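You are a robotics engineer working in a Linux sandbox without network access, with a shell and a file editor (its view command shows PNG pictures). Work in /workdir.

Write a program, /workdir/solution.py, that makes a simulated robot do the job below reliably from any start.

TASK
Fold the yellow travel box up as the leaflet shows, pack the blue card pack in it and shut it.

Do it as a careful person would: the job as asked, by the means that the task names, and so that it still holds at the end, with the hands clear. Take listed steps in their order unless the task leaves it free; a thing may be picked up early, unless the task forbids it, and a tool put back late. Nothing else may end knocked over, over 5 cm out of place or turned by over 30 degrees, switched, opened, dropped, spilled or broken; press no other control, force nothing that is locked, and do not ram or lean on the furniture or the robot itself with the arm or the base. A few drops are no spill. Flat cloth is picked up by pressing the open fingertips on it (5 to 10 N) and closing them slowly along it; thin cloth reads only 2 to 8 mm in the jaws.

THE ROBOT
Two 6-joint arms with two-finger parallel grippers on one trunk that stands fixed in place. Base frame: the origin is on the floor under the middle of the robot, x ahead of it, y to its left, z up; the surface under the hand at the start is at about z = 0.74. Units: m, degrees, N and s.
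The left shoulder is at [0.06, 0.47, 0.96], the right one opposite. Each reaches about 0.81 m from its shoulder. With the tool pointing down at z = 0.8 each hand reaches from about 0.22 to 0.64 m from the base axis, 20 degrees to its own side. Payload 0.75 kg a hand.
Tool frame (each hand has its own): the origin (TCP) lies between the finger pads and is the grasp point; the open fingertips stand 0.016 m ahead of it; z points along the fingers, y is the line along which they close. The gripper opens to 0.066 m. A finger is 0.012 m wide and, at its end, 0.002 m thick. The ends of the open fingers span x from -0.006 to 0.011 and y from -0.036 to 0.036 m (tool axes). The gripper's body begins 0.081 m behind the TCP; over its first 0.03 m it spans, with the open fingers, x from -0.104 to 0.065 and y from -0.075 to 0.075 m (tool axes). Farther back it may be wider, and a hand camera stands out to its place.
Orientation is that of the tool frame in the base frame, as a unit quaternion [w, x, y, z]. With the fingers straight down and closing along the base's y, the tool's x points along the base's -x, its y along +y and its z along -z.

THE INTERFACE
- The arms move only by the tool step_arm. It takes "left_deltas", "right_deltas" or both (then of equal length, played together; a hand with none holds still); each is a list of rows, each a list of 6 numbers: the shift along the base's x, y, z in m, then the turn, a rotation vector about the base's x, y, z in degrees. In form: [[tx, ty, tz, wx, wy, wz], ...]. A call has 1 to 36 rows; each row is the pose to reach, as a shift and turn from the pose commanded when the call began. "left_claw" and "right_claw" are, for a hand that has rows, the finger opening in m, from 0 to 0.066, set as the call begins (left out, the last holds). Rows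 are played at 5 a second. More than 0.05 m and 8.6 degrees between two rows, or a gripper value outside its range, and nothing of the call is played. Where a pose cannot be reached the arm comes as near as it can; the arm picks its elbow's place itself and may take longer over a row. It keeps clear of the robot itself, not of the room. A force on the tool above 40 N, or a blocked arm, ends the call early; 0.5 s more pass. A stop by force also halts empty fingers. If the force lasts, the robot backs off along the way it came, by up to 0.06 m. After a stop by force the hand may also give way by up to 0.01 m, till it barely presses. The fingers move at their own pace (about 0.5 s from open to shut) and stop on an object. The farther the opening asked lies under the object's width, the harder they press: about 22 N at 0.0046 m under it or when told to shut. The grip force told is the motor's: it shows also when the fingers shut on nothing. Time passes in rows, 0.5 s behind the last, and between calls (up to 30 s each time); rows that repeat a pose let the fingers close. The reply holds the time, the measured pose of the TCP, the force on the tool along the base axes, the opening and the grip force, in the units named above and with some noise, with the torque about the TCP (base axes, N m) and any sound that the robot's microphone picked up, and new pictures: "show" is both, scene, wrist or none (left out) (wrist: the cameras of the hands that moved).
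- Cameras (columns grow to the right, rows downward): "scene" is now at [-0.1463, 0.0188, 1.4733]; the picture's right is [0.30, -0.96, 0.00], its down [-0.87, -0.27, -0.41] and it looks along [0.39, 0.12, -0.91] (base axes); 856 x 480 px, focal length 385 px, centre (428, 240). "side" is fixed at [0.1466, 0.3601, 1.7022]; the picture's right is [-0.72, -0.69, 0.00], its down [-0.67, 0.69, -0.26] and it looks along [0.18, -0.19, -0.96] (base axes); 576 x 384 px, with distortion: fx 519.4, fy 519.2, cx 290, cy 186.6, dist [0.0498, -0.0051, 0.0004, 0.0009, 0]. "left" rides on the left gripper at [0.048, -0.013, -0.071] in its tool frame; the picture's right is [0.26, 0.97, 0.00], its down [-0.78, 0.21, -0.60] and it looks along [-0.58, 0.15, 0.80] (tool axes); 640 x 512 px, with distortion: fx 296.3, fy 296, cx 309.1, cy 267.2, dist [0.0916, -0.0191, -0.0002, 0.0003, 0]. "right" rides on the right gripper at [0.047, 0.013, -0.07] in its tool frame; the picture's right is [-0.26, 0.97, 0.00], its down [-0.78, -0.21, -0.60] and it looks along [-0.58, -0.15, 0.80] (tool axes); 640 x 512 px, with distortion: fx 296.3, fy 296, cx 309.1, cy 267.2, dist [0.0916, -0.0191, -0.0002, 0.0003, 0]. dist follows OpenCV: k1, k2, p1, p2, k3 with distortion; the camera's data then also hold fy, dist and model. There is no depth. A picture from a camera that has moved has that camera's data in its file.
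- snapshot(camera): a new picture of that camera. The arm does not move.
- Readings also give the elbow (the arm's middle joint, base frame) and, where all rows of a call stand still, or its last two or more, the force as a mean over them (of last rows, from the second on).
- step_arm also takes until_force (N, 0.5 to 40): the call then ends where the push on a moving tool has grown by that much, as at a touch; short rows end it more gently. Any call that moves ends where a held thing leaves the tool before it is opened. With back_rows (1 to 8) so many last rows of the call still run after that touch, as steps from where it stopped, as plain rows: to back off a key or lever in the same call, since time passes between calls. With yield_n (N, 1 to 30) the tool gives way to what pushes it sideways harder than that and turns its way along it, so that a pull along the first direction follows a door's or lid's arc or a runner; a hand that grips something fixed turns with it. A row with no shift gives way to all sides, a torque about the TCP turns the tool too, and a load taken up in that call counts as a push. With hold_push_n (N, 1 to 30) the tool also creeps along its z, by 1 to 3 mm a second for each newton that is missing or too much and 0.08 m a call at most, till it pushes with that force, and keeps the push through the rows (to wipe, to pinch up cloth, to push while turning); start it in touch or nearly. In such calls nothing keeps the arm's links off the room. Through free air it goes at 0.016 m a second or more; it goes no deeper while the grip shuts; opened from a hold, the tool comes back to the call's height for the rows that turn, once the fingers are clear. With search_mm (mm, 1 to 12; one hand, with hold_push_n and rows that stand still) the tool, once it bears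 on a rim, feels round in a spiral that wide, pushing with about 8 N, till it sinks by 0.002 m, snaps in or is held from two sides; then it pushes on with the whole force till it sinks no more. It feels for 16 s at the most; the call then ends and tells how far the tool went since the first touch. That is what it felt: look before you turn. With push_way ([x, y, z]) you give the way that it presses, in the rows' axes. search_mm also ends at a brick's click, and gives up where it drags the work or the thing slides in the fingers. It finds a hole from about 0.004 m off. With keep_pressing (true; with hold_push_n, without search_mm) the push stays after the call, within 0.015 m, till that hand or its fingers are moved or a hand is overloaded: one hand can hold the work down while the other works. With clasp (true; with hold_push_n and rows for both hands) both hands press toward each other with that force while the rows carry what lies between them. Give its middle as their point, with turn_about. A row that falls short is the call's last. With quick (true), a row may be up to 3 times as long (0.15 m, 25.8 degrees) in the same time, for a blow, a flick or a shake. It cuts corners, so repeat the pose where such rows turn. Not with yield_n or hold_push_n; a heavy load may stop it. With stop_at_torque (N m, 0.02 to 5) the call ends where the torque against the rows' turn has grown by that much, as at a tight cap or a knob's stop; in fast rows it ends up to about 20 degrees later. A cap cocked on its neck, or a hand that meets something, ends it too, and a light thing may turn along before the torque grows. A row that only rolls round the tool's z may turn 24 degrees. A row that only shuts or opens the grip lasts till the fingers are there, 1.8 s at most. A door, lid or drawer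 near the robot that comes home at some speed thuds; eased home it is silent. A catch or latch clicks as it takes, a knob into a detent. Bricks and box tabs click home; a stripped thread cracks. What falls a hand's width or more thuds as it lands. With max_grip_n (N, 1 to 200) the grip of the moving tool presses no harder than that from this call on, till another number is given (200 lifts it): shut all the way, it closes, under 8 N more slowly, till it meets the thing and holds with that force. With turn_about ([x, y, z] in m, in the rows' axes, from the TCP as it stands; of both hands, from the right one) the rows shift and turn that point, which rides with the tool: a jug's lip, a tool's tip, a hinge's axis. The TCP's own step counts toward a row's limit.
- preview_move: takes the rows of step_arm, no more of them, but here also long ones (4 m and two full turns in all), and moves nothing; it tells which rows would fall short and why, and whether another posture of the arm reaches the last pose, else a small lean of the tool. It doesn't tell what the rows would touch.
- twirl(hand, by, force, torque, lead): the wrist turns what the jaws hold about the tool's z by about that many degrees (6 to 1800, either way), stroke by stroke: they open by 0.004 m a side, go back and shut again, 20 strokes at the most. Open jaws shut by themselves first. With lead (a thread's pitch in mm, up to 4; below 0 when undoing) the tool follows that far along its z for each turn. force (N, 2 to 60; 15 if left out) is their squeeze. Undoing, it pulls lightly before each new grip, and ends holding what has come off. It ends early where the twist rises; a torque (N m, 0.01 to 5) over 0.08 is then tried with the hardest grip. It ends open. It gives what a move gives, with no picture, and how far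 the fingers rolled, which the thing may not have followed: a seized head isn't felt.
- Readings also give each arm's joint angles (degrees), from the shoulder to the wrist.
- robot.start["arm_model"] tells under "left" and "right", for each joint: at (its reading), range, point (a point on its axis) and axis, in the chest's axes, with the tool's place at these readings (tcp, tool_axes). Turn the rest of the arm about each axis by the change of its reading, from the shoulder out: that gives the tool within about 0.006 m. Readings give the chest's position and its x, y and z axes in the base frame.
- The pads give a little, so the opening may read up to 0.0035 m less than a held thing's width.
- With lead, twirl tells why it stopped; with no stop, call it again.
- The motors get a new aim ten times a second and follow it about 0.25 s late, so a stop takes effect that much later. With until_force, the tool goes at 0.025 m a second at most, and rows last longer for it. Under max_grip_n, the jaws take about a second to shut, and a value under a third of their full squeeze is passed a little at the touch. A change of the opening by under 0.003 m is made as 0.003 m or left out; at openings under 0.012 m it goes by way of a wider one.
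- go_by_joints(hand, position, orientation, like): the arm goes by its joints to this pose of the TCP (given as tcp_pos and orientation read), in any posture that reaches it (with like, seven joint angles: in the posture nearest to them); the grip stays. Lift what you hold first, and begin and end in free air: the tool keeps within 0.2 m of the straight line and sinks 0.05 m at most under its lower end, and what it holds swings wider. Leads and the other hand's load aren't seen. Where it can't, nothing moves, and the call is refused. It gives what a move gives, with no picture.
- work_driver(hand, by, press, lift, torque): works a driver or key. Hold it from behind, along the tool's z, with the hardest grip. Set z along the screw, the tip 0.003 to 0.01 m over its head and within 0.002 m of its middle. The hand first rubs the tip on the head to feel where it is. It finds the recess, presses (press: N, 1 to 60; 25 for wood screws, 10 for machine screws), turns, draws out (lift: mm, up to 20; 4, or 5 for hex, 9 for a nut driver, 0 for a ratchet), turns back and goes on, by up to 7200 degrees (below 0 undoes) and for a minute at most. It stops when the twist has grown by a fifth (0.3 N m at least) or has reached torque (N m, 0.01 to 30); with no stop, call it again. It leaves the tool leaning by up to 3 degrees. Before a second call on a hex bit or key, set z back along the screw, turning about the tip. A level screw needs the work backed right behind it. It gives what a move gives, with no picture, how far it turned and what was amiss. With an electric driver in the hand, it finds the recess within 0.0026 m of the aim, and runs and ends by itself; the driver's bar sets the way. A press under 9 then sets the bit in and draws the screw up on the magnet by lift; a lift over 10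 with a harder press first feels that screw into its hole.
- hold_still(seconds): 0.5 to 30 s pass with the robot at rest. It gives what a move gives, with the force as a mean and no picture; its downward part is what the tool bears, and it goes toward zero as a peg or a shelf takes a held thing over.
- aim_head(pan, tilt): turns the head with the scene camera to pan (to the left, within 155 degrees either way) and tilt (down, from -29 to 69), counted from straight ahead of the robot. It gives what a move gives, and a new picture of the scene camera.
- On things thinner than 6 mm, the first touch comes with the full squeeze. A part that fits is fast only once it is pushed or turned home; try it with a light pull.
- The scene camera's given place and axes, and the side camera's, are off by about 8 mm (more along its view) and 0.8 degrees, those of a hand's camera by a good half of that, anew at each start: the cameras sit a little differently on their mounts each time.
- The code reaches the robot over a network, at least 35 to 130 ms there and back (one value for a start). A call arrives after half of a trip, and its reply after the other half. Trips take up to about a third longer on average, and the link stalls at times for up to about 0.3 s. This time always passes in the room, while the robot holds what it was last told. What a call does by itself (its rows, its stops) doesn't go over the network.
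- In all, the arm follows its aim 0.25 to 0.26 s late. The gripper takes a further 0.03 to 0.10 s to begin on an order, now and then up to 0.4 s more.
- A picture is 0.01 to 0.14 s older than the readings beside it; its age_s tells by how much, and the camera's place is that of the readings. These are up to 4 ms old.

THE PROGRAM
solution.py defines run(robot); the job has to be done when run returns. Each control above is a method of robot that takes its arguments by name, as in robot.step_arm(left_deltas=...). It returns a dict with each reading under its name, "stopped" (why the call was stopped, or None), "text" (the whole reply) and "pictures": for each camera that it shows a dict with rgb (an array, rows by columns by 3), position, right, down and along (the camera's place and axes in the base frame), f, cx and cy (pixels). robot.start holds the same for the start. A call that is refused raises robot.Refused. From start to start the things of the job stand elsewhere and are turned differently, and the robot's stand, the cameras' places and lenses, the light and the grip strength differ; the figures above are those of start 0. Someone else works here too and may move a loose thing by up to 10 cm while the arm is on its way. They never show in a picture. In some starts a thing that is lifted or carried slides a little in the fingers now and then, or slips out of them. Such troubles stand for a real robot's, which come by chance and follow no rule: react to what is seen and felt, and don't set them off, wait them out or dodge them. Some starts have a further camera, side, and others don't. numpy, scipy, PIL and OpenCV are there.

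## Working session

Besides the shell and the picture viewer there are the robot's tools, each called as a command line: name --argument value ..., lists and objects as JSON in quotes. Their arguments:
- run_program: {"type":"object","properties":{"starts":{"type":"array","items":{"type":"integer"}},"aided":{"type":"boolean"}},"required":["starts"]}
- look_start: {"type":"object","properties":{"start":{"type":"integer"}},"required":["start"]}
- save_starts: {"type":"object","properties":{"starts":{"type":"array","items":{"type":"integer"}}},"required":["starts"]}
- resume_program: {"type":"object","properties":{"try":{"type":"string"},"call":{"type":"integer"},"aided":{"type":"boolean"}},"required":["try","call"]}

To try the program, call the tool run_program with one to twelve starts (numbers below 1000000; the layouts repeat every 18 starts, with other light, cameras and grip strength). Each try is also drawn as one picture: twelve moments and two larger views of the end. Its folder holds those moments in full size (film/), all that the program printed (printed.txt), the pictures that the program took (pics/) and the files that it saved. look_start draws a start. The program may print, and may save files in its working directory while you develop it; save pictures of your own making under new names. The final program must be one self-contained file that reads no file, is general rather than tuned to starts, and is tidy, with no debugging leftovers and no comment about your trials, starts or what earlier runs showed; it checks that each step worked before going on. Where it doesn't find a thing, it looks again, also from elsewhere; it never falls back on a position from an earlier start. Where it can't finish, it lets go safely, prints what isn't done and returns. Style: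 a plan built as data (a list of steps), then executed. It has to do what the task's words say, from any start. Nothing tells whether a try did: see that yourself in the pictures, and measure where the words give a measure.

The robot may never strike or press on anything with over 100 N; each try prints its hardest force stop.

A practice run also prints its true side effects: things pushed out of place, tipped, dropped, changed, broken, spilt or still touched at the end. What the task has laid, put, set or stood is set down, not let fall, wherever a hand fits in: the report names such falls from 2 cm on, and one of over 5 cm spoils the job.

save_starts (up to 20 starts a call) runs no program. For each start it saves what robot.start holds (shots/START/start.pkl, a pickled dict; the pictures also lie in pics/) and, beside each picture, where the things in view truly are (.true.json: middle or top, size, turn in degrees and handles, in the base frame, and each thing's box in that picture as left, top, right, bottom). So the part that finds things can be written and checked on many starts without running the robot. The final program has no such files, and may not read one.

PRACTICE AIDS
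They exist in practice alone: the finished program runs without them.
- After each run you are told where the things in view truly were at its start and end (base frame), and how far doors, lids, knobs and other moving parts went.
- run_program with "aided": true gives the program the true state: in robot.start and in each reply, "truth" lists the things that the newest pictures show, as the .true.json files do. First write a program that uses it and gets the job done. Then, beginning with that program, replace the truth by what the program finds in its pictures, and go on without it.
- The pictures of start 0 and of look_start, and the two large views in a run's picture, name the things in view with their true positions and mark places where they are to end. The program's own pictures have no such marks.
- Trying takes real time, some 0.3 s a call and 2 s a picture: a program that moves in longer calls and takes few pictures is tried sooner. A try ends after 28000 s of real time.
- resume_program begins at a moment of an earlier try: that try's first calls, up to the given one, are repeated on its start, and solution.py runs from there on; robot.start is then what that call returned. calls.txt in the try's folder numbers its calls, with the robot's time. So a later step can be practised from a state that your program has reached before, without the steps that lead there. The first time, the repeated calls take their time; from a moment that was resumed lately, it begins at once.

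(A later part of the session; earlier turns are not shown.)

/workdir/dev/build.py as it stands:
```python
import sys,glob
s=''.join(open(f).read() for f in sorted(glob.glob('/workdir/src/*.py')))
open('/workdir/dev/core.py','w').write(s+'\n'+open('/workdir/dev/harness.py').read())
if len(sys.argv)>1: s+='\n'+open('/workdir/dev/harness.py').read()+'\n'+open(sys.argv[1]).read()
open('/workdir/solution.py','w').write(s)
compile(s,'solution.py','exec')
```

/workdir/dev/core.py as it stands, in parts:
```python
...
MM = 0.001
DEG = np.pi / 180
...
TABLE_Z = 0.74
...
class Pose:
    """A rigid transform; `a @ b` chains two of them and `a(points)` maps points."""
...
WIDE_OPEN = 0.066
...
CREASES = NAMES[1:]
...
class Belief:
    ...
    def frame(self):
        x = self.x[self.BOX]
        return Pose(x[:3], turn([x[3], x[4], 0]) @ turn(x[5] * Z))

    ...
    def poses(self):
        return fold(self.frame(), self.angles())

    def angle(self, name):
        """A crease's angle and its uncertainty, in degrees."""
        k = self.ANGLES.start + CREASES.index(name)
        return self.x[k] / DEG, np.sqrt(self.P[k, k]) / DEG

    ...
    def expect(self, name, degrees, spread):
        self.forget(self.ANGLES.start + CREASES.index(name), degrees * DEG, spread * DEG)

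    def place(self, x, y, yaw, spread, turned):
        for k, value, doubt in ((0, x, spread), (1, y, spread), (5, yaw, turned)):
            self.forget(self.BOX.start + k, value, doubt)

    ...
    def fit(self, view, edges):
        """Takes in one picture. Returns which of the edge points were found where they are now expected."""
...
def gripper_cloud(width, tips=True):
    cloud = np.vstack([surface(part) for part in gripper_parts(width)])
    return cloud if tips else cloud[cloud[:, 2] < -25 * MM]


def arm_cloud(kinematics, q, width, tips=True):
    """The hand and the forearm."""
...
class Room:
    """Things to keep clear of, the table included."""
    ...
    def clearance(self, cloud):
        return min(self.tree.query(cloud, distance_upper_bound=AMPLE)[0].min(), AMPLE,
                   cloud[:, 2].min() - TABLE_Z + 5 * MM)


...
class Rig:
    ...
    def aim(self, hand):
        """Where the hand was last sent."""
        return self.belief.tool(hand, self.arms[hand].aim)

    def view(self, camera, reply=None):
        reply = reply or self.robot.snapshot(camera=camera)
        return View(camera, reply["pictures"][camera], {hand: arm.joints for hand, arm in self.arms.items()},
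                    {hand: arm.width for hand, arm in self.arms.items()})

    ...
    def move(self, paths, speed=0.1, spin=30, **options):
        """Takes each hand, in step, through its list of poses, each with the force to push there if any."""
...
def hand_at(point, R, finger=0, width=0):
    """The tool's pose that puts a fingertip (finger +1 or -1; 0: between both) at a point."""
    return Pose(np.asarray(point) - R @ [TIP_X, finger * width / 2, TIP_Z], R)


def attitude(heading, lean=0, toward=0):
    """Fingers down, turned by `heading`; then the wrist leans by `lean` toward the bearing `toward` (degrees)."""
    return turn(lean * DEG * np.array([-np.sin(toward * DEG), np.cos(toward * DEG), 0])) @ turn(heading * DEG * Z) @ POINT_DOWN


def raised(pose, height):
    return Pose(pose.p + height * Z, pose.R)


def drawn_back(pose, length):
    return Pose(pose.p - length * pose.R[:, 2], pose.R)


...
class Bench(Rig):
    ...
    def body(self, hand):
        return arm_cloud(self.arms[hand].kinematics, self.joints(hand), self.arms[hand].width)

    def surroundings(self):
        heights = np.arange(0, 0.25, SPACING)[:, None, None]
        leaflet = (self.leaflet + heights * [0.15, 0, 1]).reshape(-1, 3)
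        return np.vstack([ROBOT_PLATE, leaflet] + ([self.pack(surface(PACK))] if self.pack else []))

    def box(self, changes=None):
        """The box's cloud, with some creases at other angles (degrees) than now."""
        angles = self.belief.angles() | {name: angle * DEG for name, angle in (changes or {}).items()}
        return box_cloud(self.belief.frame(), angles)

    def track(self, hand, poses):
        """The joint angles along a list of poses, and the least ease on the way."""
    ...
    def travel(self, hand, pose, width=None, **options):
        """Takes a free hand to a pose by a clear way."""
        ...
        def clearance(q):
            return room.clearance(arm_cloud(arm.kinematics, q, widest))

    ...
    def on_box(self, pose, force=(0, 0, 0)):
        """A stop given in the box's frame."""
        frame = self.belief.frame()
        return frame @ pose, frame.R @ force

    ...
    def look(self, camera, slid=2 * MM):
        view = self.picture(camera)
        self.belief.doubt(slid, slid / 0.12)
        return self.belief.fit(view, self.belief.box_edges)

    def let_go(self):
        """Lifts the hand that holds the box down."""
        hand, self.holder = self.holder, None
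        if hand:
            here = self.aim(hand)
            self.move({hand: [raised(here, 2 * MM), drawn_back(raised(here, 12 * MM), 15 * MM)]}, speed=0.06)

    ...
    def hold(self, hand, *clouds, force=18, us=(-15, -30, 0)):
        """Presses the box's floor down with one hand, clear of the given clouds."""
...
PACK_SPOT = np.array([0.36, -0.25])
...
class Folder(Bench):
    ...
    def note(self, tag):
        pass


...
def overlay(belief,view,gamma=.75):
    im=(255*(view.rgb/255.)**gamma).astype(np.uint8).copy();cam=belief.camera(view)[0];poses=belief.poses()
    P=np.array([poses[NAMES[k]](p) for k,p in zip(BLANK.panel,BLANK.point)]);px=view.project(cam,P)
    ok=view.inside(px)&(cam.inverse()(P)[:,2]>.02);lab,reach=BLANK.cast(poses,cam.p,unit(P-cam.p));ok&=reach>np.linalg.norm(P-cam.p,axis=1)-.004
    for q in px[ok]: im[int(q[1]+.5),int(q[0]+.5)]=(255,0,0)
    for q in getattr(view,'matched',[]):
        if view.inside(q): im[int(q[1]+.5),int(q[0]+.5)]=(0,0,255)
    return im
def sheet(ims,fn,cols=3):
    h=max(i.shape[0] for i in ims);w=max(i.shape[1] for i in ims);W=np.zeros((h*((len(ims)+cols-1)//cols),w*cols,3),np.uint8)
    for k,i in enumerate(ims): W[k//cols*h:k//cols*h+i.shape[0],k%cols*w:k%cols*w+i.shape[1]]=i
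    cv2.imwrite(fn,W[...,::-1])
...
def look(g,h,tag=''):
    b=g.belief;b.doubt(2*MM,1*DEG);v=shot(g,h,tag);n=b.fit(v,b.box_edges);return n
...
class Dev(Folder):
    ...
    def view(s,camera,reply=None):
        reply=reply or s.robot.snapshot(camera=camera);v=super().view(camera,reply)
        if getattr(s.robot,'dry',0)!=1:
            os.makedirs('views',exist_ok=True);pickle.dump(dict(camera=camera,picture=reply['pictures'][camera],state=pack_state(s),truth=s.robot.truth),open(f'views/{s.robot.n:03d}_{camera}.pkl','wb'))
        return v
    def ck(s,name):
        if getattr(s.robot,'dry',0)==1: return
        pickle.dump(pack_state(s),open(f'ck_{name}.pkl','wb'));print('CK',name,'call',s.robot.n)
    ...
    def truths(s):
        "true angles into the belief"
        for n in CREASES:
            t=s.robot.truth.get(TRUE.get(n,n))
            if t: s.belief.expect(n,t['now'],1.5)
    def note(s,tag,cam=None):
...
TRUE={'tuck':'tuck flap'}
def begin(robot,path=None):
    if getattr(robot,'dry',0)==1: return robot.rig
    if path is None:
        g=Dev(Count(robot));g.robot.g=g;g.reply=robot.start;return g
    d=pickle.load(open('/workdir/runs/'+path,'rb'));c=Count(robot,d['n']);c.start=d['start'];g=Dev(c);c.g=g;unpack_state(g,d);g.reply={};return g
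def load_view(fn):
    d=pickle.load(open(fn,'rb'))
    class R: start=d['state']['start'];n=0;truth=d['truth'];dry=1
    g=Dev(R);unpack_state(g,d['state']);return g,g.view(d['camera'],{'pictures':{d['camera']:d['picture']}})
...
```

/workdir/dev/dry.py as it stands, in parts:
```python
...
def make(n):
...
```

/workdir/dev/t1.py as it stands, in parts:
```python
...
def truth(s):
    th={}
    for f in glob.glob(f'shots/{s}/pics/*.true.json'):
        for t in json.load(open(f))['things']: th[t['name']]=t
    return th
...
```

View /workdir/runs/022_start10/sheet.png

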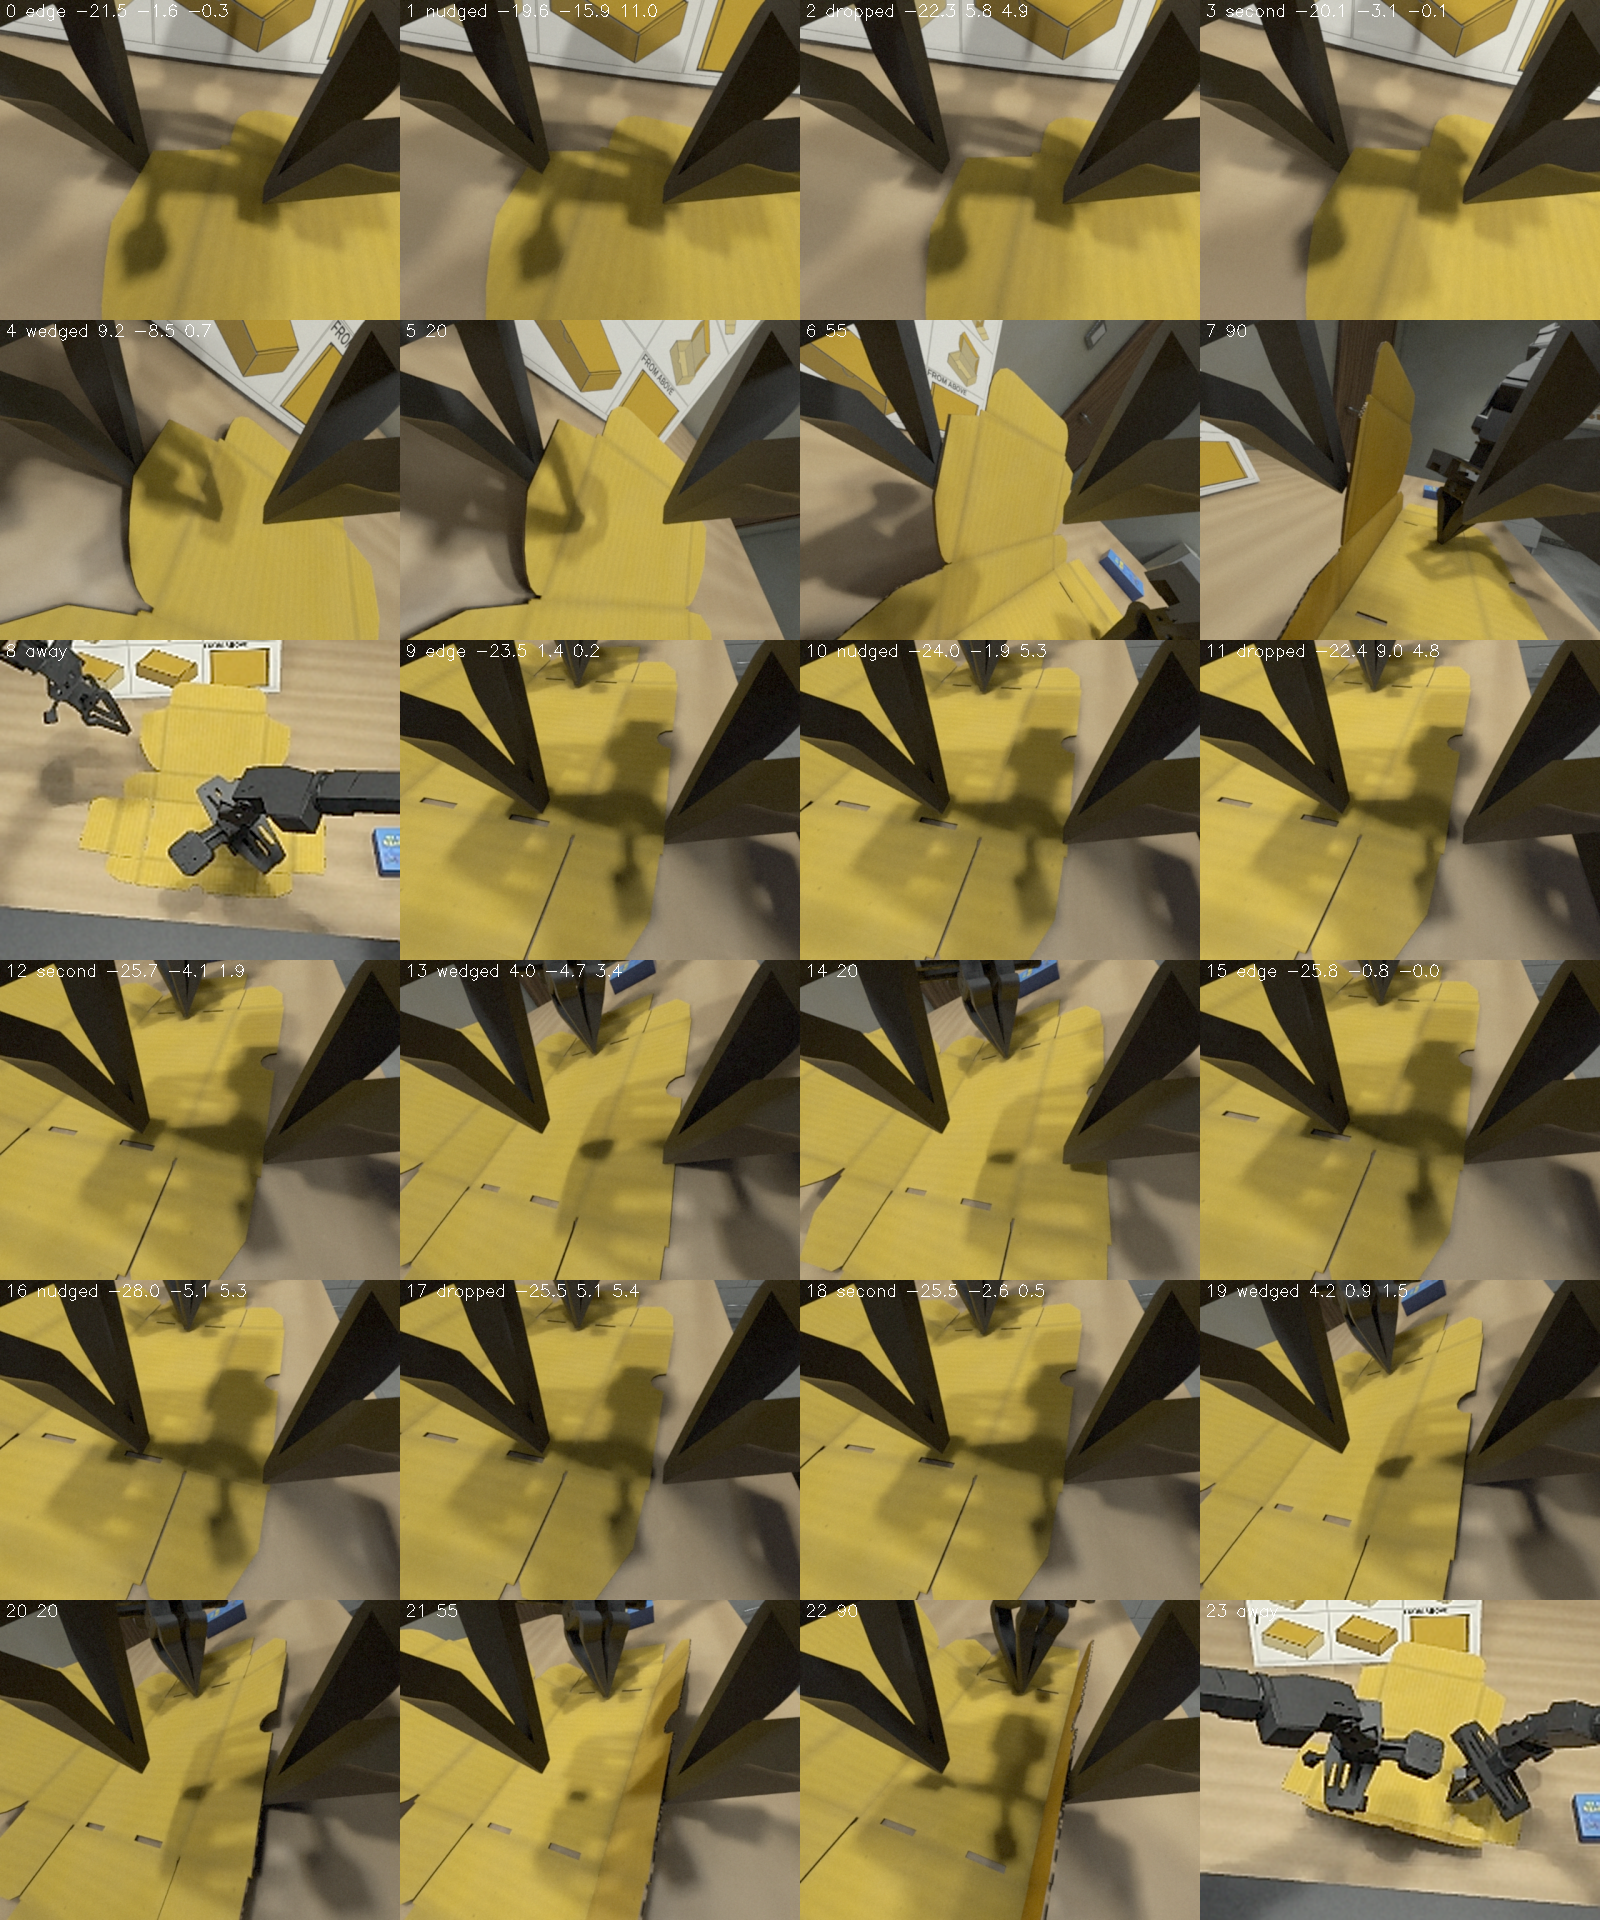

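```bash
cd /workdir; cat > dev/f4.py <<'EOF'
def run(robot):
    g=begin(robot,'022_start10/ck_front.pkl');h='left';b=g.belief
    g.view('scene');g.truths();t=g.robot.truth['yellow travel box'];b.place(*t['centre'][:2],(t['yaw']+90)*DEG,3*MM,1*DEG)
    g.look(h);print(b.frame().p*1e3,b.x[35]/DEG)
    g.let_go();g.hold('right',g.box({'front':90}),g.box({'front':130}),g.box({'front':165}),g.body('left')+[0,0.1,0.1],us=(25,35))
    def stop(a,r=36,off=1,f=0):
        d=np.array([-np.cos(a*DEG),0,np.sin(a*DEG)]);n=np.array([np.sin(a*DEG),0,np.cos(a*DEG)])
        lean=np.interp(a,[40,90,130],[30,10,0])
        p=np.array([-56,35,0])+r*d-off*n
        return g.on_box(hand_at(p*MM,attitude(-90,lean,180),-1,WIDE_OPEN),f*n)
    g.travel(h,stop(20,r=50)[0],WIDE_OPEN);g.note('start');g.ck('exp')
    last=20
    for a,dwell in ((88,0),(88,15),(110,0),(130,0),(130,0),(150,0),(150,15),(165,0)):
        g.move({h:[stop(x,f=4*(x>40)) for x in np.linspace(last,a,8)]},speed=.05);g.note(f'at {a}')
        if dwell: g.robot.hold_still(seconds=dwell);g.note('dwelt')
        last=max(20,a*.5-20)
        g.move({h:[stop(x) for x in np.linspace(a,last,8)]},speed=.05);g.note(f'rest')
    g.robot.hold_still(seconds=30);g.note('later')
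EOF
python3 dev/build.py dev/f4.py; python3 -c "
import sys;sys.path.insert(0,'dev')
from core import *
print(attitude(-90,0,0).round(2))"
```

```text
[[-0.  1.  0.]
 [ 1.  0.  0.]
 [ 0.  0. -1.]]
```

```bash
cd /workdir; cat > dev/f4.py <<'EOF'
def run(robot):
    g=begin(robot,'022_start10/ck_front.pkl');h='left';b=g.belief
    g.view('scene');g.truths();t=g.robot.truth['yellow travel box'];b.place(*t['centre'][:2],(t['yaw']+90)*DEG,3*MM,1*DEG)
    g.look(h);print(b.frame().p*1e3,b.x[35]/DEG)
    def stop(a,r=36,off=1,f=0):
        d=np.array([-np.cos(a*DEG),0,np.sin(a*DEG)]);n=np.array([np.sin(a*DEG),0,np.cos(a*DEG)])
        lean=np.interp(a,[40,90,130],[30,10,0])
        p=np.array([-56,45,0])+r*d-off*n
        return g.on_box(hand_at(p*MM,attitude(-90,lean,180),-1,WIDE_OPEN),f*n)
    swept=[arm_cloud(g.arms[h].kinematics,q,WIDE_OPEN) for q in g.track(h,[stop(a)[0] for a in (20,60,90,130,165)])[0]]
    g.let_go();g.hold('right',g.box({'front':90}),g.box({'front':130}),g.box({'front':165}),*swept,us=(20,35))
    g.travel(h,stop(20,r=62)[0],WIDE_OPEN);g.note('start');g.ck('exp')
    last=20
    for a,dwell in ((88,0),(88,15),(110,0),(130,0),(130,0),(150,0),(150,15),(165,0)):
        g.move({h:[stop(x,f=4*(x>40)) for x in np.linspace(last,a,8)]},speed=.05);g.note(f'at {a}')
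        if dwell: g.robot.hold_still(seconds=dwell);g.note('dwelt')
        last=max(20,a*.5-20)
        g.move({h:[stop(x) for x in np.linspace(a,last,8)]},speed=.05);g.note(f'rest')
    g.robot.hold_still(seconds=30);g.note('later')
EOF
python3 dev/build.py dev/f4.py
```

```text
(no output)
```

resume_program --try "022_start10" --call 93 --aided true

```text
start 10: the program ran to its end; ended at 277 s after 46 calls; force stops 0; side effects: travel box is still touched; picture: runs/023_start10/film.png
truly, at the start (base frame, m): yellow travel box middle [0.398, 0.168, 0.741], turned -76.0 degrees; blue card pack middle [0.419, -0.208, 0.752], turned -86.0 degrees; yellow travel box inside top [0.402, 0.169, 0.742], turned -76.0 degrees; yellow travel box left outer wall middle [0.37, 0.279, 0.741], turned to -0.0 degrees (shut 90.0, open 0.0); yellow travel box left front ear middle [0.295, 0.258, 0.741], turned to -0.0 degrees (shut 90.0, open 0.0); yellow travel box left wall top middle [0.364, 0.304, 0.741], turned to 0.0 degrees (shut 90.0, open 0.0); yellow travel box left inner wall middle [0.357, 0.329, 0.741], turned to 0.0 degrees (shut 90.0, open 0.0); yellow travel box front wall middle [0.322, 0.149, 0.741], turned to 0.0 degrees (shut 90.0, open 0.0); yellow travel box left back ear middle [0.446, 0.297, 0.741], turned to 0.0 degrees (shut 90.0, open 0.0); yellow travel box back wall middle [0.475, 0.188, 0.741], turned to -0.0 degrees (shut 90.0, open 0.0); yellow travel box right front ear middle [0.351, 0.04, 0.741], turned to -0.0 degrees (shut 90.0, open 0.0); yellow travel box left lid wing middle [0.529, 0.305, 0.741], turned to 0.0 degrees (shut 90.0, open 0.0); yellow travel box right inner wall middle [0.439, 0.008, 0.741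], turned to 0.0 degrees (shut 90.0, open 0.0); yellow travel box right wall top middle [0.433, 0.033, 0.741], turned to 0.0 degrees (shut 90.0, open 0.0); yellow travel box right outer wall middle [0.427, 0.058, 0.741], turned to 0.0 degrees (shut 90.0, open 0.0); yellow travel box lid middle [0.551, 0.208, 0.741], turned to -0.0 degrees (shut 90.0, open 0.0)
truly, at the end (base frame, m): yellow travel box middle [0.397, 0.051, 0.741], turned -102.0 degrees; blue card pack middle [0.36, -0.25, 0.752], turned -86.0 degrees; yellow travel box inside top [0.401, 0.05, 0.742], turned -102.0 degrees; yellow travel box right outer wall middle [0.373, -0.061, 0.741], turned to 0.2 degrees (shut 90.0, open 0.0); yellow travel box front wall middle [0.341, 0.063, 0.764], turned to 87.1 degrees (shut 90.0, open 0.0); yellow travel box right back ear middle [0.446, -0.075, 0.752], turned to 0.0 degrees (shut 90.0, open 0.0); yellow travel box right wall top middle [0.367, -0.086, 0.741], turned to -0.1 degrees (shut 90.0, open 0.0); yellow travel box right inner wall middle [0.362, -0.111, 0.741], turned to 0.1 degrees (shut 90.0, open 0.0); yellow travel box left front ear middle [0.361, 0.174, 0.763], turned to -10.0 degrees (shut 90.0, open 0.0); yellow travel box right front ear middle [0.313, -0.046, 0.763], turned to -10.0 degrees (shut 90.0, open 0.0); yellow travel box back wall middle [0.471, 0.035, 0.753], turned to 31.2 degrees (shut 90.0, open 0.0); yellow travel box left outer wall middle [0.421, 0.163, 0.741], turned to 0.0 degrees (shut 90.0, open 0.0); yellow travel box right lid wing middle [0.518, -0.077, 0.795], turned to 0.0 degrees (shut 90.0, open 0.0); yellow travel box left wall top middle [0.427, 0.188, 0.741], turned to -0.1 degrees (shut 90.0, open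 0.0); yellow travel box left inner wall middle [0.432, 0.213, 0.741], turned to 0.1 degrees (shut 90.0, open 0.0); yellow travel box lid middle [0.537, 0.021, 0.794], turned to -0.3 degrees (shut 90.0, open 0.0)
truly, parts that move: yellow travel box left outer wall turns from 90 (shut) to 0 (open) degrees: -0 at the start, -0 to 0.4 on the way, 0 at the end; yellow travel box left front ear turns from 90 (shut) to 0 (open) degrees: -0 at the start, -17.7 to 0.3 on the way, -10 at the end; yellow travel box left wall top turns from 90 (shut) to 0 (open) degrees: 0 at the start, -0.1 to 0 on the way, -0.1 at the end; yellow travel box left inner wall turns from 90 (shut) to 0 (open) degrees: 0 at the start, 0 to 0.2 on the way, 0.1 at the end; yellow travel box front wall turns from 90 (shut) to 0 (open) degrees: 0 at the start, 0 to 148 on the way, 87.1 at the end; yellow travel box left back ear turns from 90 (shut) to 0 (open) degrees: 0 at the start, 0 to 0.1 on the way, 0 at the end; yellow travel box back wall turns from 90 (shut) to 0 (open) degrees: -0 at the start, -0 to 83 on the way, 31.2 at the end; yellow travel box right front ear turns from 90 (shut) to 0 (open) degrees: -0 at the start, -17.7 to 0.1 on the way, -10 at the end
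[390.66  47.17 740.35] -10.089807129180842
  chose right clear 13 cost 5.5 ease 15 tip [ 20. -65.   1.] lean 45 to -90 cube 145
[0] start: tip [-117.9   45.4   21.6] f [-2.  1.  1.] w 66 box [0.394, 0.049, 0.741] -11 t0 back=31 front=42 ro=0
CK exp call 101
[1] at 88: tip [-54.3  47.   36.6] f [-6.  3.  2.] w 66 box [0.394, 0.049, 0.741] -11 t0 back=31 front=92 ro=0
[2] rest: tip [-89.9  44.9  14.2] f [ 0. -1.  1.] w 66 box [0.394, 0.049, 0.741] -11 t0 back=31 front=46 ro=0
[3] at 88: tip [-53.5  47.8  37.4] f [-5.  2. -0.] w 66 box [0.395, 0.049, 0.741] -12 t0 back=31 front=92 ro=0
[4] dwelt: tip [-50.5  48.7  37.5] f [-4.  2.  1.] w 66 box [0.396, 0.05, 0.741] -12 t0 back=31 front=94 ro=0
[5] rest: tip [-88.9  45.7  14.2] f [ 1. -1.  1.] w 66 box [0.396, 0.05, 0.741] -12 t0 back=31 front=54 ro=0
[6] at 110: tip [-40.8  46.8  35.7] f [-4.  2.  2.] w 66 box [0.396, 0.05, 0.741] -12 t0 back=31 front=109 ro=0
[7] rest: tip [-87.8  45.9  17.9] f [ 3. -2. -2.] w 66 box [0.396, 0.05, 0.741] -12 t0 back=31 front=58 ro=0
[8] at 130: tip [ 3.5 47.9 29.4] f [-4.  3.  2.] w 66 box [0.397, 0.05, 0.741] -12 t0 back=31 front=128
[9] rest: tip [-83.9  45.   25.2] f [ 3. -2. -2.] w 66 box [0.397, 0.05, 0.741] -12 t0 back=31 front=65
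[10] at 130: tip [ 3.  48.1 29.4] f [-4.  3.  3.] w 66 box [0.397, 0.05, 0.741] -12 t0 back=31 front=128
[11] rest: tip [-82.3  45.7  24.3] f [ 2. -2. -1.] w 66 box [0.397, 0.05, 0.741] -12 t0 back=31 front=69
[12] at 150: tip [ 9.8 48.6 22.4] f [-5.  4.  8.] w 66 box [0.397, 0.05, 0.741] -12 t0 back=31 front=142 lfe=-6 rfe=-6
[13] rest: tip [-78.2  44.9  29.3] f [ 3. -4. -1.] w 66 box [0.397, 0.05, 0.741] -12 t0 back=31 front=75 lfe=-1 rfe=-1
[14] at 150: tip [ 9.5 48.2 22.7] f [-6.  4.  7.] w 66 box [0.397, 0.05, 0.741] -12 t0 back=31 front=141 lfe=-5 rfe=-5
[15] dwelt: tip [10.9 47.9 21. ] f [-3.  2.  5.] w 66 box [0.397, 0.05, 0.741] -12 t0 back=31 front=144 lfe=-13 rfe=-13
[16] rest: tip [-78.7  43.5  29.2] f [ 2. -2. -2.] w 66 box [0.397, 0.05, 0.741] -12 t0 back=31 front=86 lfe=-1 rfe=-1
[17] at 165: tip [12.3 48.4 18.6] f [-9.  6. 17.] w 66 box [0.397, 0.05, 0.741] -12 t0 back=31 front=148 lfe=-18 rfe=-18
[18] rest: tip [-74.   44.5  30.8] f [ 3. -2. -1.] w 66 box [0.397, 0.051, 0.741] -12 t0 back=31 front=87 lfe=-10 rfe=-10
[19] later: tip [-75.2  44.6  33.5] f [ 1. -1. -2.] w 66 box [0.397, 0.051, 0.741] -12 t0 back=31 front=87 lfe=-10 rfe=-10
```

```bash
cd /workdir; cat > dev/f4.py <<'EOF'
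def run(robot):
    g=begin(robot,'023_start10/ck_exp.pkl');h='left';b=g.belief
    def stop(a,r=36,off=1,f=0):
        d=np.array([-np.cos(a*DEG),0,np.sin(a*DEG)]);n=np.array([np.sin(a*DEG),0,np.cos(a*DEG)])
        lean=np.interp(a,[40,90,130],[30,10,0])
        p=np.array([-56,45,0])+r*d-off*n
        return g.on_box(hand_at(p*MM,attitude(-90,lean,180),-1,WIDE_OPEN),f*n)
    last=20
    for a,dwell in ((112,30),(112,30),(112,60),(112,60),(112,120)):
        g.move({h:[stop(x,f=3*(x>40)) for x in np.linspace(last,a,8)]},speed=.05)
        for k in range(dwell//30): g.robot.hold_still(seconds=30)
        g.note(f'at {a} {dwell}')
        last=55
        g.move({h:[stop(x) for x in np.linspace(a,last,8)]},speed=.05);g.note(f'rest')
    g.move({h:[raised(g.aim(h),.05)]});g.view('scene');g.truths();t=g.robot.truth['yellow travel box'];b.place(*t['centre'][:2],(t['yaw']+90)*DEG,3*MM,1*DEG);g.look(h);g.ck('front')
    # ear
    w=.044;R=attitude(-90,30,90)
    def ear(a,r=35,width=w):
        P=b.poses()['front'];p=np.array([-56-18,88.4+r*np.cos(a*DEG),r*np.sin(a*DEG)])*MM
        return hand_at(P(p),b.frame().R@R,1,width)
    g.travel(h,drawn_back(ear(-20),.05),w);g.move({h:[ear(-20)]});g.note('ear start');last=-20
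    for a in (45,90,143):
        g.move({h:[ear(x) for x in np.linspace(last,a,6)]},speed=.05);g.note(f'ear {a}');last=a
    g.move({h:[g.aim(h)]},grip={h:0},pause=4);g.note('crimp')
    g.move({h:[g.aim(h)]},grip={h:w},pause=4);g.move({h:[drawn_back(g.aim(h),.06)]},speed=.05);g.note('away');g.truths();g.ck('ear')
    g.robot.hold_still(seconds=10);g.note('later')
EOF
python3 dev/build.py dev/f4.py
```

```text
(no output)
```

resume_program --try "023_start10" --call 101 --aided true

```text
start 10: the program crashed; ended at 510 s after 41 calls; force stops 0; side effects: travel box is still touched; travel box left front ear is still touched; picture: runs/024_start10/film.png
truly, at the start (base frame, m): yellow travel box middle [0.398, 0.168, 0.741], turned -76.0 degrees; blue card pack middle [0.419, -0.208, 0.752], turned -86.0 degrees; yellow travel box inside top [0.402, 0.169, 0.742], turned -76.0 degrees; yellow travel box left outer wall middle [0.37, 0.279, 0.741], turned to -0.0 degrees (shut 90.0, open 0.0); yellow travel box left front ear middle [0.295, 0.258, 0.741], turned to -0.0 degrees (shut 90.0, open 0.0); yellow travel box left wall top middle [0.364, 0.304, 0.741], turned to 0.0 degrees (shut 90.0, open 0.0); yellow travel box left inner wall middle [0.357, 0.329, 0.741], turned to 0.0 degrees (shut 90.0, open 0.0); yellow travel box front wall middle [0.322, 0.149, 0.741], turned to 0.0 degrees (shut 90.0, open 0.0); yellow travel box left back ear middle [0.446, 0.297, 0.741], turned to 0.0 degrees (shut 90.0, open 0.0); yellow travel box back wall middle [0.475, 0.188, 0.741], turned to -0.0 degrees (shut 90.0, open 0.0); yellow travel box right front ear middle [0.351, 0.04, 0.741], turned to -0.0 degrees (shut 90.0, open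 0.0); yellow travel box left lid wing middle [0.529, 0.305, 0.741], turned to 0.0 degrees (shut 90.0, open 0.0); yellow travel box right inner wall middle [0.439, 0.008, 0.741], turned to 0.0 degrees (shut 90.0, open 0.0); yellow travel box right wall top middle [0.433, 0.033, 0.741], turned to 0.0 degrees (shut 90.0, open 0.0); yellow travel box right outer wall middle [0.427, 0.058, 0.741], turned to 0.0 degrees (shut 90.0, open 0.0); yellow travel box lid middle [0.551, 0.208, 0.741], turned to -0.0 degrees (shut 90.0, open 0.0)
truly, at the end (base frame, m): yellow travel box middle [0.409, 0.045, 0.744], turned -107.0 degrees; blue card pack middle [0.36, -0.25, 0.752], turned -86.0 degrees; yellow travel box inside top [0.413, 0.044, 0.745], turned -107.0 degrees; yellow travel box left front ear middle [0.407, 0.163, 0.761], turned to 14.1 degrees (shut 90.0, open 0.0); yellow travel box right outer wall middle [0.374, -0.064, 0.741], turned to 1.9 degrees (shut 90.0, open 0.0); yellow travel box right back ear middle [0.446, -0.085, 0.752], turned to 0.5 degrees (shut 90.0, open 0.0); yellow travel box right wall top middle [0.367, -0.088, 0.741], turned to -0.1 degrees (shut 90.0, open 0.0); yellow travel box left outer wall middle [0.443, 0.154, 0.744], turned to -9.3 degrees (shut 90.0, open 0.0); yellow travel box left wall top middle [0.451, 0.179, 0.741], turned to 7.3 degrees (shut 90.0, open 0.0); yellow travel box right front ear middle [0.334, -0.05, 0.758], turned to -2.3 degrees (shut 90.0, open 0.0); yellow travel box left inner wall middle [0.458, 0.203, 0.741], turned to 0.4 degrees (shut 90.0, open 0.0); yellow travel box right inner wall middle [0.359, -0.113, 0.741], turned to 0.0 degrees (shut 90.0, open 0.0); yellow travel box back wall middle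 [0.481, 0.022, 0.756], turned to 31.2 degrees (shut 90.0, open 0.0); yellow travel box front wall middle [0.369, 0.057, 0.762], turned to 130.1 degrees (shut 90.0, open 0.0); yellow travel box right lid wing middle [0.517, -0.095, 0.794], turned to 0.0 degrees (shut 90.0, open 0.0); yellow travel box left back ear middle [0.514, 0.13, 0.759], turned to 0.0 degrees (shut 90.0, open 0.0)
truly, parts that move: yellow travel box left outer wall turns from 90 (shut) to 0 (open) degrees: -0 at the start, -9.3 to 0.3 on the way, -9.3 at the end; yellow travel box left front ear turns from 90 (shut) to 0 (open) degrees: -0 at the start, -0 to 14.1 on the way, 14.1 at the end; yellow travel box left wall top turns from 90 (shut) to 0 (open) degrees: 0 at the start, -0.1 to 7.3 on the way, 7.3 at the end; yellow travel box left inner wall turns from 90 (shut) to 0 (open) degrees: 0 at the start, 0 to 0.4 on the way, 0.4 at the end; yellow travel box front wall turns from 90 (shut) to 0 (open) degrees: 0 at the start, 0 to 132.2 on the way, 130.1 at the end; yellow travel box left back ear turns from 90 (shut) to 0 (open) degrees: 0 at the start, 0 to 0 on the way, 0 at the end; yellow travel box back wall turns from 90 (shut) to 0 (open) degrees: -0 at the start, -0 to 31.6 on the way, 31.2 at the end; yellow travel box right front ear turns from 90 (shut) to 0 (open) degrees: -0 at the start, -2.5 to 0.1 on the way, -2.3 at the end
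[0] at 112 30: tip [-37.9  47.9  32.8] f [-2.  1.  1.] w 66 box [0.396, 0.05, 0.741] -12 t0 back=31 front=116 ro=0
[1] rest: tip [-78.3  43.4  29.1] f [ 2. -3. -2.] w 66 box [0.396, 0.05, 0.741] -12 t0 back=31 front=68 ro=0
[2] at 112 30: tip [-37.4  47.9  33.8] f [-3. -0.  1.] w 66 box [0.397, 0.05, 0.741] -12 t0 back=31 front=114 ro=0
[3] rest: tip [-78.4  44.5  29.9] f [ 2. -3. -3.] w 66 box [0.397, 0.05, 0.741] -12 t0 back=31 front=68 ro=0
[4] at 112 60: tip [-36.5  48.2  33.9] f [-2.  1.  2.] w 66 box [0.398, 0.051, 0.741] -12 t0 back=31 front=114
[5] rest: tip [-77.2  45.   29.5] f [ 2. -2. -2.] w 66 box [0.398, 0.051, 0.741] -12 t0 back=31 front=68
[6] at 112 60: tip [-37.3  48.   34.6] f [-2.  1.  1.] w 66 box [0.398, 0.051, 0.741] -13 t0 back=31 front=112
[7] rest: tip [-78.4  44.4  29.3] f [ 3. -3. -1.] w 66 box [0.398, 0.051, 0.741] -13 t0 back=31 front=68
[8] at 112 120: tip [-37.4  47.9  33.5] f [-2.  1.  2.] w 66 box [0.399, 0.051, 0.741] -13 t0 back=31 front=111
[9] rest: tip [-78.1  45.6  29.5] f [ 2. -2. -1.] w 66 box [0.399, 0.051, 0.741] -13 t0 back=31 front=68
CK front call 134
[10] ear start: tip [-95.5 134.3  26.5] f [ 2.  8. 21.] w 45 box [0.399, 0.051, 0.741] -13 t0 back=31 front=97 lfe=10
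[11] ear 45: tip [-55.3 134.2  23.9] f [-4.  8.  5.] w 44 box [0.399, 0.051, 0.743] -13 t2 back=31 front=129 lfe=12 lo=-7 lt=6 rfe=-2 ro=2
[12] ear 90: tip [-21.2 133.3  23.3] f [-12.  21.  10.] w 43 box [0.403, 0.049, 0.744] -15 t2 back=31 front=132 lfe=13 lo=-9 lt=7 rfe=-2 ro=2
  KEY 142 stops so far 1
  KEY 142 stopped in row 4 (left hand) the arm was blocked (hand on something outside); the commanded pose is now the measured one
Traceback (most recent call last):
  File "solution.py", line 1374, in run
    g.move({h:[ear(x) for x in np.linspace(last,a,6)]},speed=.05);g.note(f'ear {a}');last=a
    ~~~~~~^^^^^^^^^^^^^^^^^^^^^^^^^^^^^^^^^^^^^^^^^^^^^^^^^^^^^^^
  File "solution.py", line 810, in move
    self.follow(rows, **options)
    ~~~~~~~~~~~^^^^^^^^^^^^^^^^^
  File "solution.py", line 838, in follow
    raise Failed("a move was stopped: " + str(self.reply["stopped"]))
<run_path>.Failed: a move was stopped: stopped in row 4 (left hand): the arm was blocked (hand on something outside); the commanded pose is now the measured one
```

```bash
cd /workdir
python3 dev/build.py; cat > dev/t6.py <<'EOF'
import sys;sys.path.insert(0,'/workdir/dev')
from dry import *
r=make(10);g=r.rig;b=g.belief;b.place(.37,.04,0,.001,.01);g.pack=Pose([*PACK_SPOT,TABLE_Z]);fr=b.frame()
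for front in (0,87):
  room=Room(g.surroundings(),*[g.box({'back':a,'front':front,'lid':8,'left wing':20}) for a in range(60,146,6)])
  for u,v in ((-45,-80),(-45,-60),(-20,-80),(0,-80),(40,-80),(-90,-80),(-90,-50),(-90,-20),(-30,-110),(0,-130)):
    if front and u<-50: continue
    best=[]
    for lean,tow,hd in product((20,30,40,48,55),range(-180,-50,15),range(-180,180,20)):
        P=fr@hand_at(np.array([u,v,1])*MM,attitude(hd,lean,tow));c=room.clearance(P(gripper_cloud(0,False)));best.append((c,lean,tow,hd,P))
    best.sort(key=lambda t:-t[0]+t[1]*1e-5);out=[]
    for c,lean,tow,hd,P in best[:60]:
        rt,e=g.track('right',[P])
        if e>0: out.append((round(min(c,room.clearance(arm_cloud(g.arms['right'].kinematics,rt[0],0,False)))*1e3),lean,tow,hd,round(e/DEG)))
    print(front,u,v,sorted(out,key=lambda t:-t[0])[:3])
EOF
python3 dev/t6.py; ls shots/0/pics start0/pics pics
```

```text
0 -45 -80 [(4, 48, -135, 20, 2), (3, 48, -135, 40, 8), (3, 48, -135, -40, 17)]
0 -45 -60 [(3, 48, -150, 0, 5), (2, 40, -165, 160, 26), (2, 40, -150, -120, 14)]
0 -20 -80 [(2, 48, -135, 20, 3), (2, 48, -180, 60, 22), (2, 48, -105, -40, 17)]
0 0 -80 [(2, 48, -105, -160, 16), (2, 48, -135, -180, 13), (2, 48, -120, -160, 10)]
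0 40 -80 [(1, 30, -120, -180, 4), (1, 48, -105, 160, 16), (1, 48, -90, 100, 24)]
0 -90 -80 [(13, 40, -120, 20, 4), (12, 48, -120, 20, 1), (11, 48, -105, 60, 19)]
0 -90 -50 [(5, 48, -120, 20, 6), (5, 48, -120, 100, 8), (4, 48, -120, -60, 5)]
0 -90 -20 [(3, 48, -120, 40, 4), (2, 48, -165, 0, 23), (2, 40, -135, -80, 7)]
0 -30 -110 [(11, 48, -105, 80, 12), (10, 48, -90, 100, 21), (9, 48, -120, 80, 7)]
0 0 -130 [(17, 40, -90, 120, 21), (14, 48, -120, 60, 6), (13, 40, -90, -40, 21)]
87 -45 -80 [(3, 48, -105, 40, 17), (2, 48, -135, 100, 16), (2, 40, -120, 40, 1)]
87 -45 -60 [(2, 48, -150, 0, 5), (2, 40, -165, 160, 26), (2, 40, -180, 20, 23)]
87 -20 -80 [(2, 48, -135, 20, 3), (2, 48, -180, 60, 22), (2, 48, -105, -40, 17)]
87 0 -80 [(2, 48, -105, -160, 16), (2, 48, -135, -180, 13), (2, 48, -120, -160, 10)]
87 40 -80 [(1, 30, -120, -180, 4), (1, 48, -105, 160, 16), (1, 48, -90, 100, 24)]
87 -30 -110 [(8, 48, -90, 0, 26), (8, 48, -90, 80, 25), (8, 48, -90, 100, 21)]
87 0 -130 [(17, 40, -90, 120, 21), (14, 48, -120, 60, 6), (13, 40, -90, -40, 21)]
pics:
all0.png
all1.png
t.png
t2.png

shots/0/pics:
000_left.json
000_left.png
000_left.true.json
000_right.json
000_right.png
000_right.true.json
000_scene.json
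000_scene.png
000_scene.true.json
000_side.json
000_side.png
000_side.true.json

start0/pics:
000_left.json
000_left.png
000_right.json
000_right.png
000_scene.json
000_scene.png
000_side.json
000_side.png
```

```bash
cd /workdir
cat > dev/vt.py <<'EOF'
"""vision test: python3 dev/vt.py spread_deg files... ; perturbs the prior, fits, prints errors"""
import sys;sys.path.insert(0,'/workdir/dev')
from core import *
rng=np.random.default_rng(0);sp=float(sys.argv[1]);ims=[]
for fn in sys.argv[2:]:
    g,v=load_view(fn);T=g.robot.truth;b=g.belief;tr={n:T[TRUE.get(n,n)]['now'] for n in CREASES if TRUE.get(n,n) in T}
    t=T.get('yellow travel box')
    if not t: continue
    x0,P0=b.x.copy(),b.P.copy();E=[]
    for rep in range(3):
        b.x,b.P=x0.copy(),P0.copy()
        for n,a in tr.items():
            if abs(a)>3: b.expect(n,a+rng.normal()*sp,sp)
            else: b.expect(n,0,.5)
        b.place(*(np.array(t['centre'][:2])+rng.normal(size=2)*.003),(t['yaw']+90+rng.normal()*2)*DEG,.004,2.5*DEG)
        k=b.fit(v,b.box_edges)
        E.append([*(b.frame().p[:2]-t['centre'][:2])*1e3,b.x[35]/DEG-t['yaw']-90]+[b.angle(n)[0]-a for n,a in tr.items() if abs(a)>3])
    E=np.array(E);N=['x','y','yaw']+[n for n,a in tr.items() if abs(a)>3]
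    print(fn[-13:-4],len(k),' '.join(f"{''.join(w[0] for w in n.split()) if ' ' in n else n}"+(f"({tr[n]:.0f}±{b.angle(n)[1]:.1f})" if n in tr else '')+':'+','.join(f'{e:.0f}' for e in E[:,j]) for j,n in enumerate(N)))
    ims.append(cv2.resize(overlay(b,v),(640,512)))
sheet(ims[:9],'/workdir/pics/t.png',3)
EOF
ls runs/022_start10/views | tr '\n' ' '; echo; ls runs/023_start10/views runs/024_start10/views| tr '\n' ' '; python3 dev/vt.py 7 runs/022_start10/views/{046,048,050,053,055,056,088,090,093}* runs/023_start10/views/{094,095,098,101}* runs/024_start10/views/{133,134}* 2>&1 | tail -20
```

```text
031_right.pkl 033_left.pkl 036_left.pkl 038_left.pkl 040_left.pkl 042_left.pkl 043_left.pkl 044_left.pkl 046_left.pkl 048_left.pkl 050_left.pkl 053_scene.pkl 056_right.pkl 058_left.pkl 061_left.pkl 063_left.pkl 065_left.pkl 067_left.pkl 068_left.pkl 069_left.pkl 071_left.pkl 073_left.pkl 076_left.pkl 078_left.pkl 080_left.pkl 082_left.pkl 083_left.pkl 084_left.pkl 086_left.pkl 088_left.pkl 090_left.pkl 093_scene.pkl 
runs/023_start10/views: 094_scene.pkl 095_left.pkl 098_right.pkl 101_left.pkl 103_left.pkl 105_left.pkl 107_left.pkl 109_left.pkl 111_left.pkl 113_left.pkl 115_left.pkl 117_left.pkl 119_left.pkl 121_left.pkl 123_left.pkl 125_left.pkl 127_left.pkl 129_left.pkl 131_left.pkl 133_left.pkl 135_left.pkl 137_left.pkl 139_left.pkl  runs/024_start10/views: 104_left.pkl 106_left.pkl 109_left.pkl 111_left.pkl 115_left.pkl 117_left.pkl 121_left.pkl 123_left.pkl 129_left.pkl 131_left.pkl 133_scene.pkl 134_left.pkl 137_left.pkl 139_left.pkl 141_left.pkl /046_left 93 x:-3,-3,-3 y:4,2,1 yaw:2,1,1 back(14±1.5):-1,-2,-3 lid(7±1.8):1,2,4 lw(22±3.3):0,-5,-8
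/048_left 199 x:-2,-3,-3 y:1,2,2 yaw:1,1,1 back(45±1.4):-3,-2,-2 lid(8±1.9):4,3,3 lw(27±2.0):-4,-5,-3
/050_left 302 x:-1,-2,-3 y:4,5,4 yaw:2,2,2 back(83±0.9):-0,0,0 lid(8±1.1):0,-1,-0 lw(21±7.0):1,0,3
053_scene 309 x:-0,-2,0 y:5,5,5 yaw:1,1,2 back(33±2.1):-3,-2,-2 lw(11±6.9):2,-3,-2
Traceback (most recent call last):
  File "/workdir/dev/vt.py", line 6, in <module>
    g,v=load_view(fn);T=g.robot.truth;b=g.belief;tr={n:T[TRUE.get(n,n)]['now'] for n in CREASES if TRUE.get(n,n) in T}
        ~~~~~~~~~^^^^
  File "/workdir/dev/core.py", line 1343, in load_view
    d=pickle.load(open(fn,'rb'))
                  ~~~~^^^^^^^^^
FileNotFoundError: [Errno 2] No such file or directory: 'runs/022_start10/views/055*'
```

```bash
cd /workdir; python3 dev/vt.py 7 runs/022_start10/views/{088,090,093}* runs/023_start10/views/{098,101,129,137}* runs/024_start10/views/{133,134}* 2>&1 | tail -20; cat runs/023_start10/pics/$(ls runs/023_start10/pics | grep true | head -1) | head -c 600
```

```text
/088_left 210 x:0,0,-1 y:4,3,3 yaw:1,1,1 front(48±0.7):-1,-1,-0 back(32±1.5):2,3,2
/090_left 189 x:-0,-1,-1 y:5,5,4 yaw:1,1,1 front(86±0.6):2,2,2 back(32±1.0):1,2,1
093_scene 216 x:0,-0,1 y:4,4,4 yaw:1,1,1 front(42±2.4):-8,-7,-8 back(32±2.3):-2,-2,-1
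098_right 30 x:0,-2,-2 y:6,6,5 yaw:0,1,0 front(42±6.9):-2,-8,5 back(32±7.0):10,-0,-8 lw(11±7.0):14,5,-5
/101_left 149 x:-1,-1,-2 y:2,2,1 yaw:1,1,1 front(42±0.7):0,0,0 back(31±1.8):2,-15,3
/129_left 180 x:-2,-1,-2 y:4,5,4 yaw:1,1,1 front(141±0.6):-2,-2,-2 back(31±0.9):1,0,-0 lfe(-5±7.0):1,9,2 rfe(-5±1.1):0,1,2
/137_left 228 x:-2,-2,-2 y:3,3,3 yaw:1,1,1 front(87±0.6):0,0,0 back(31±1.7):2,2,2 lfe(-10±7.0):7,-16,-5 rfe(-10±1.0):1,1,1
133_scene 132 x:-1,-1,-1 y:2,3,5 yaw:1,1,1 front(68±7.0):5,-5,-7 back(31±2.0):-1,-3,-2
/134_left 172 x:-0,-0,-1 y:2,3,3 yaw:1,1,0 front(68±0.7):0,0,-0 back(31±0.6):3,2,0cat: runs/023_start10/pics/: Is a directory
```

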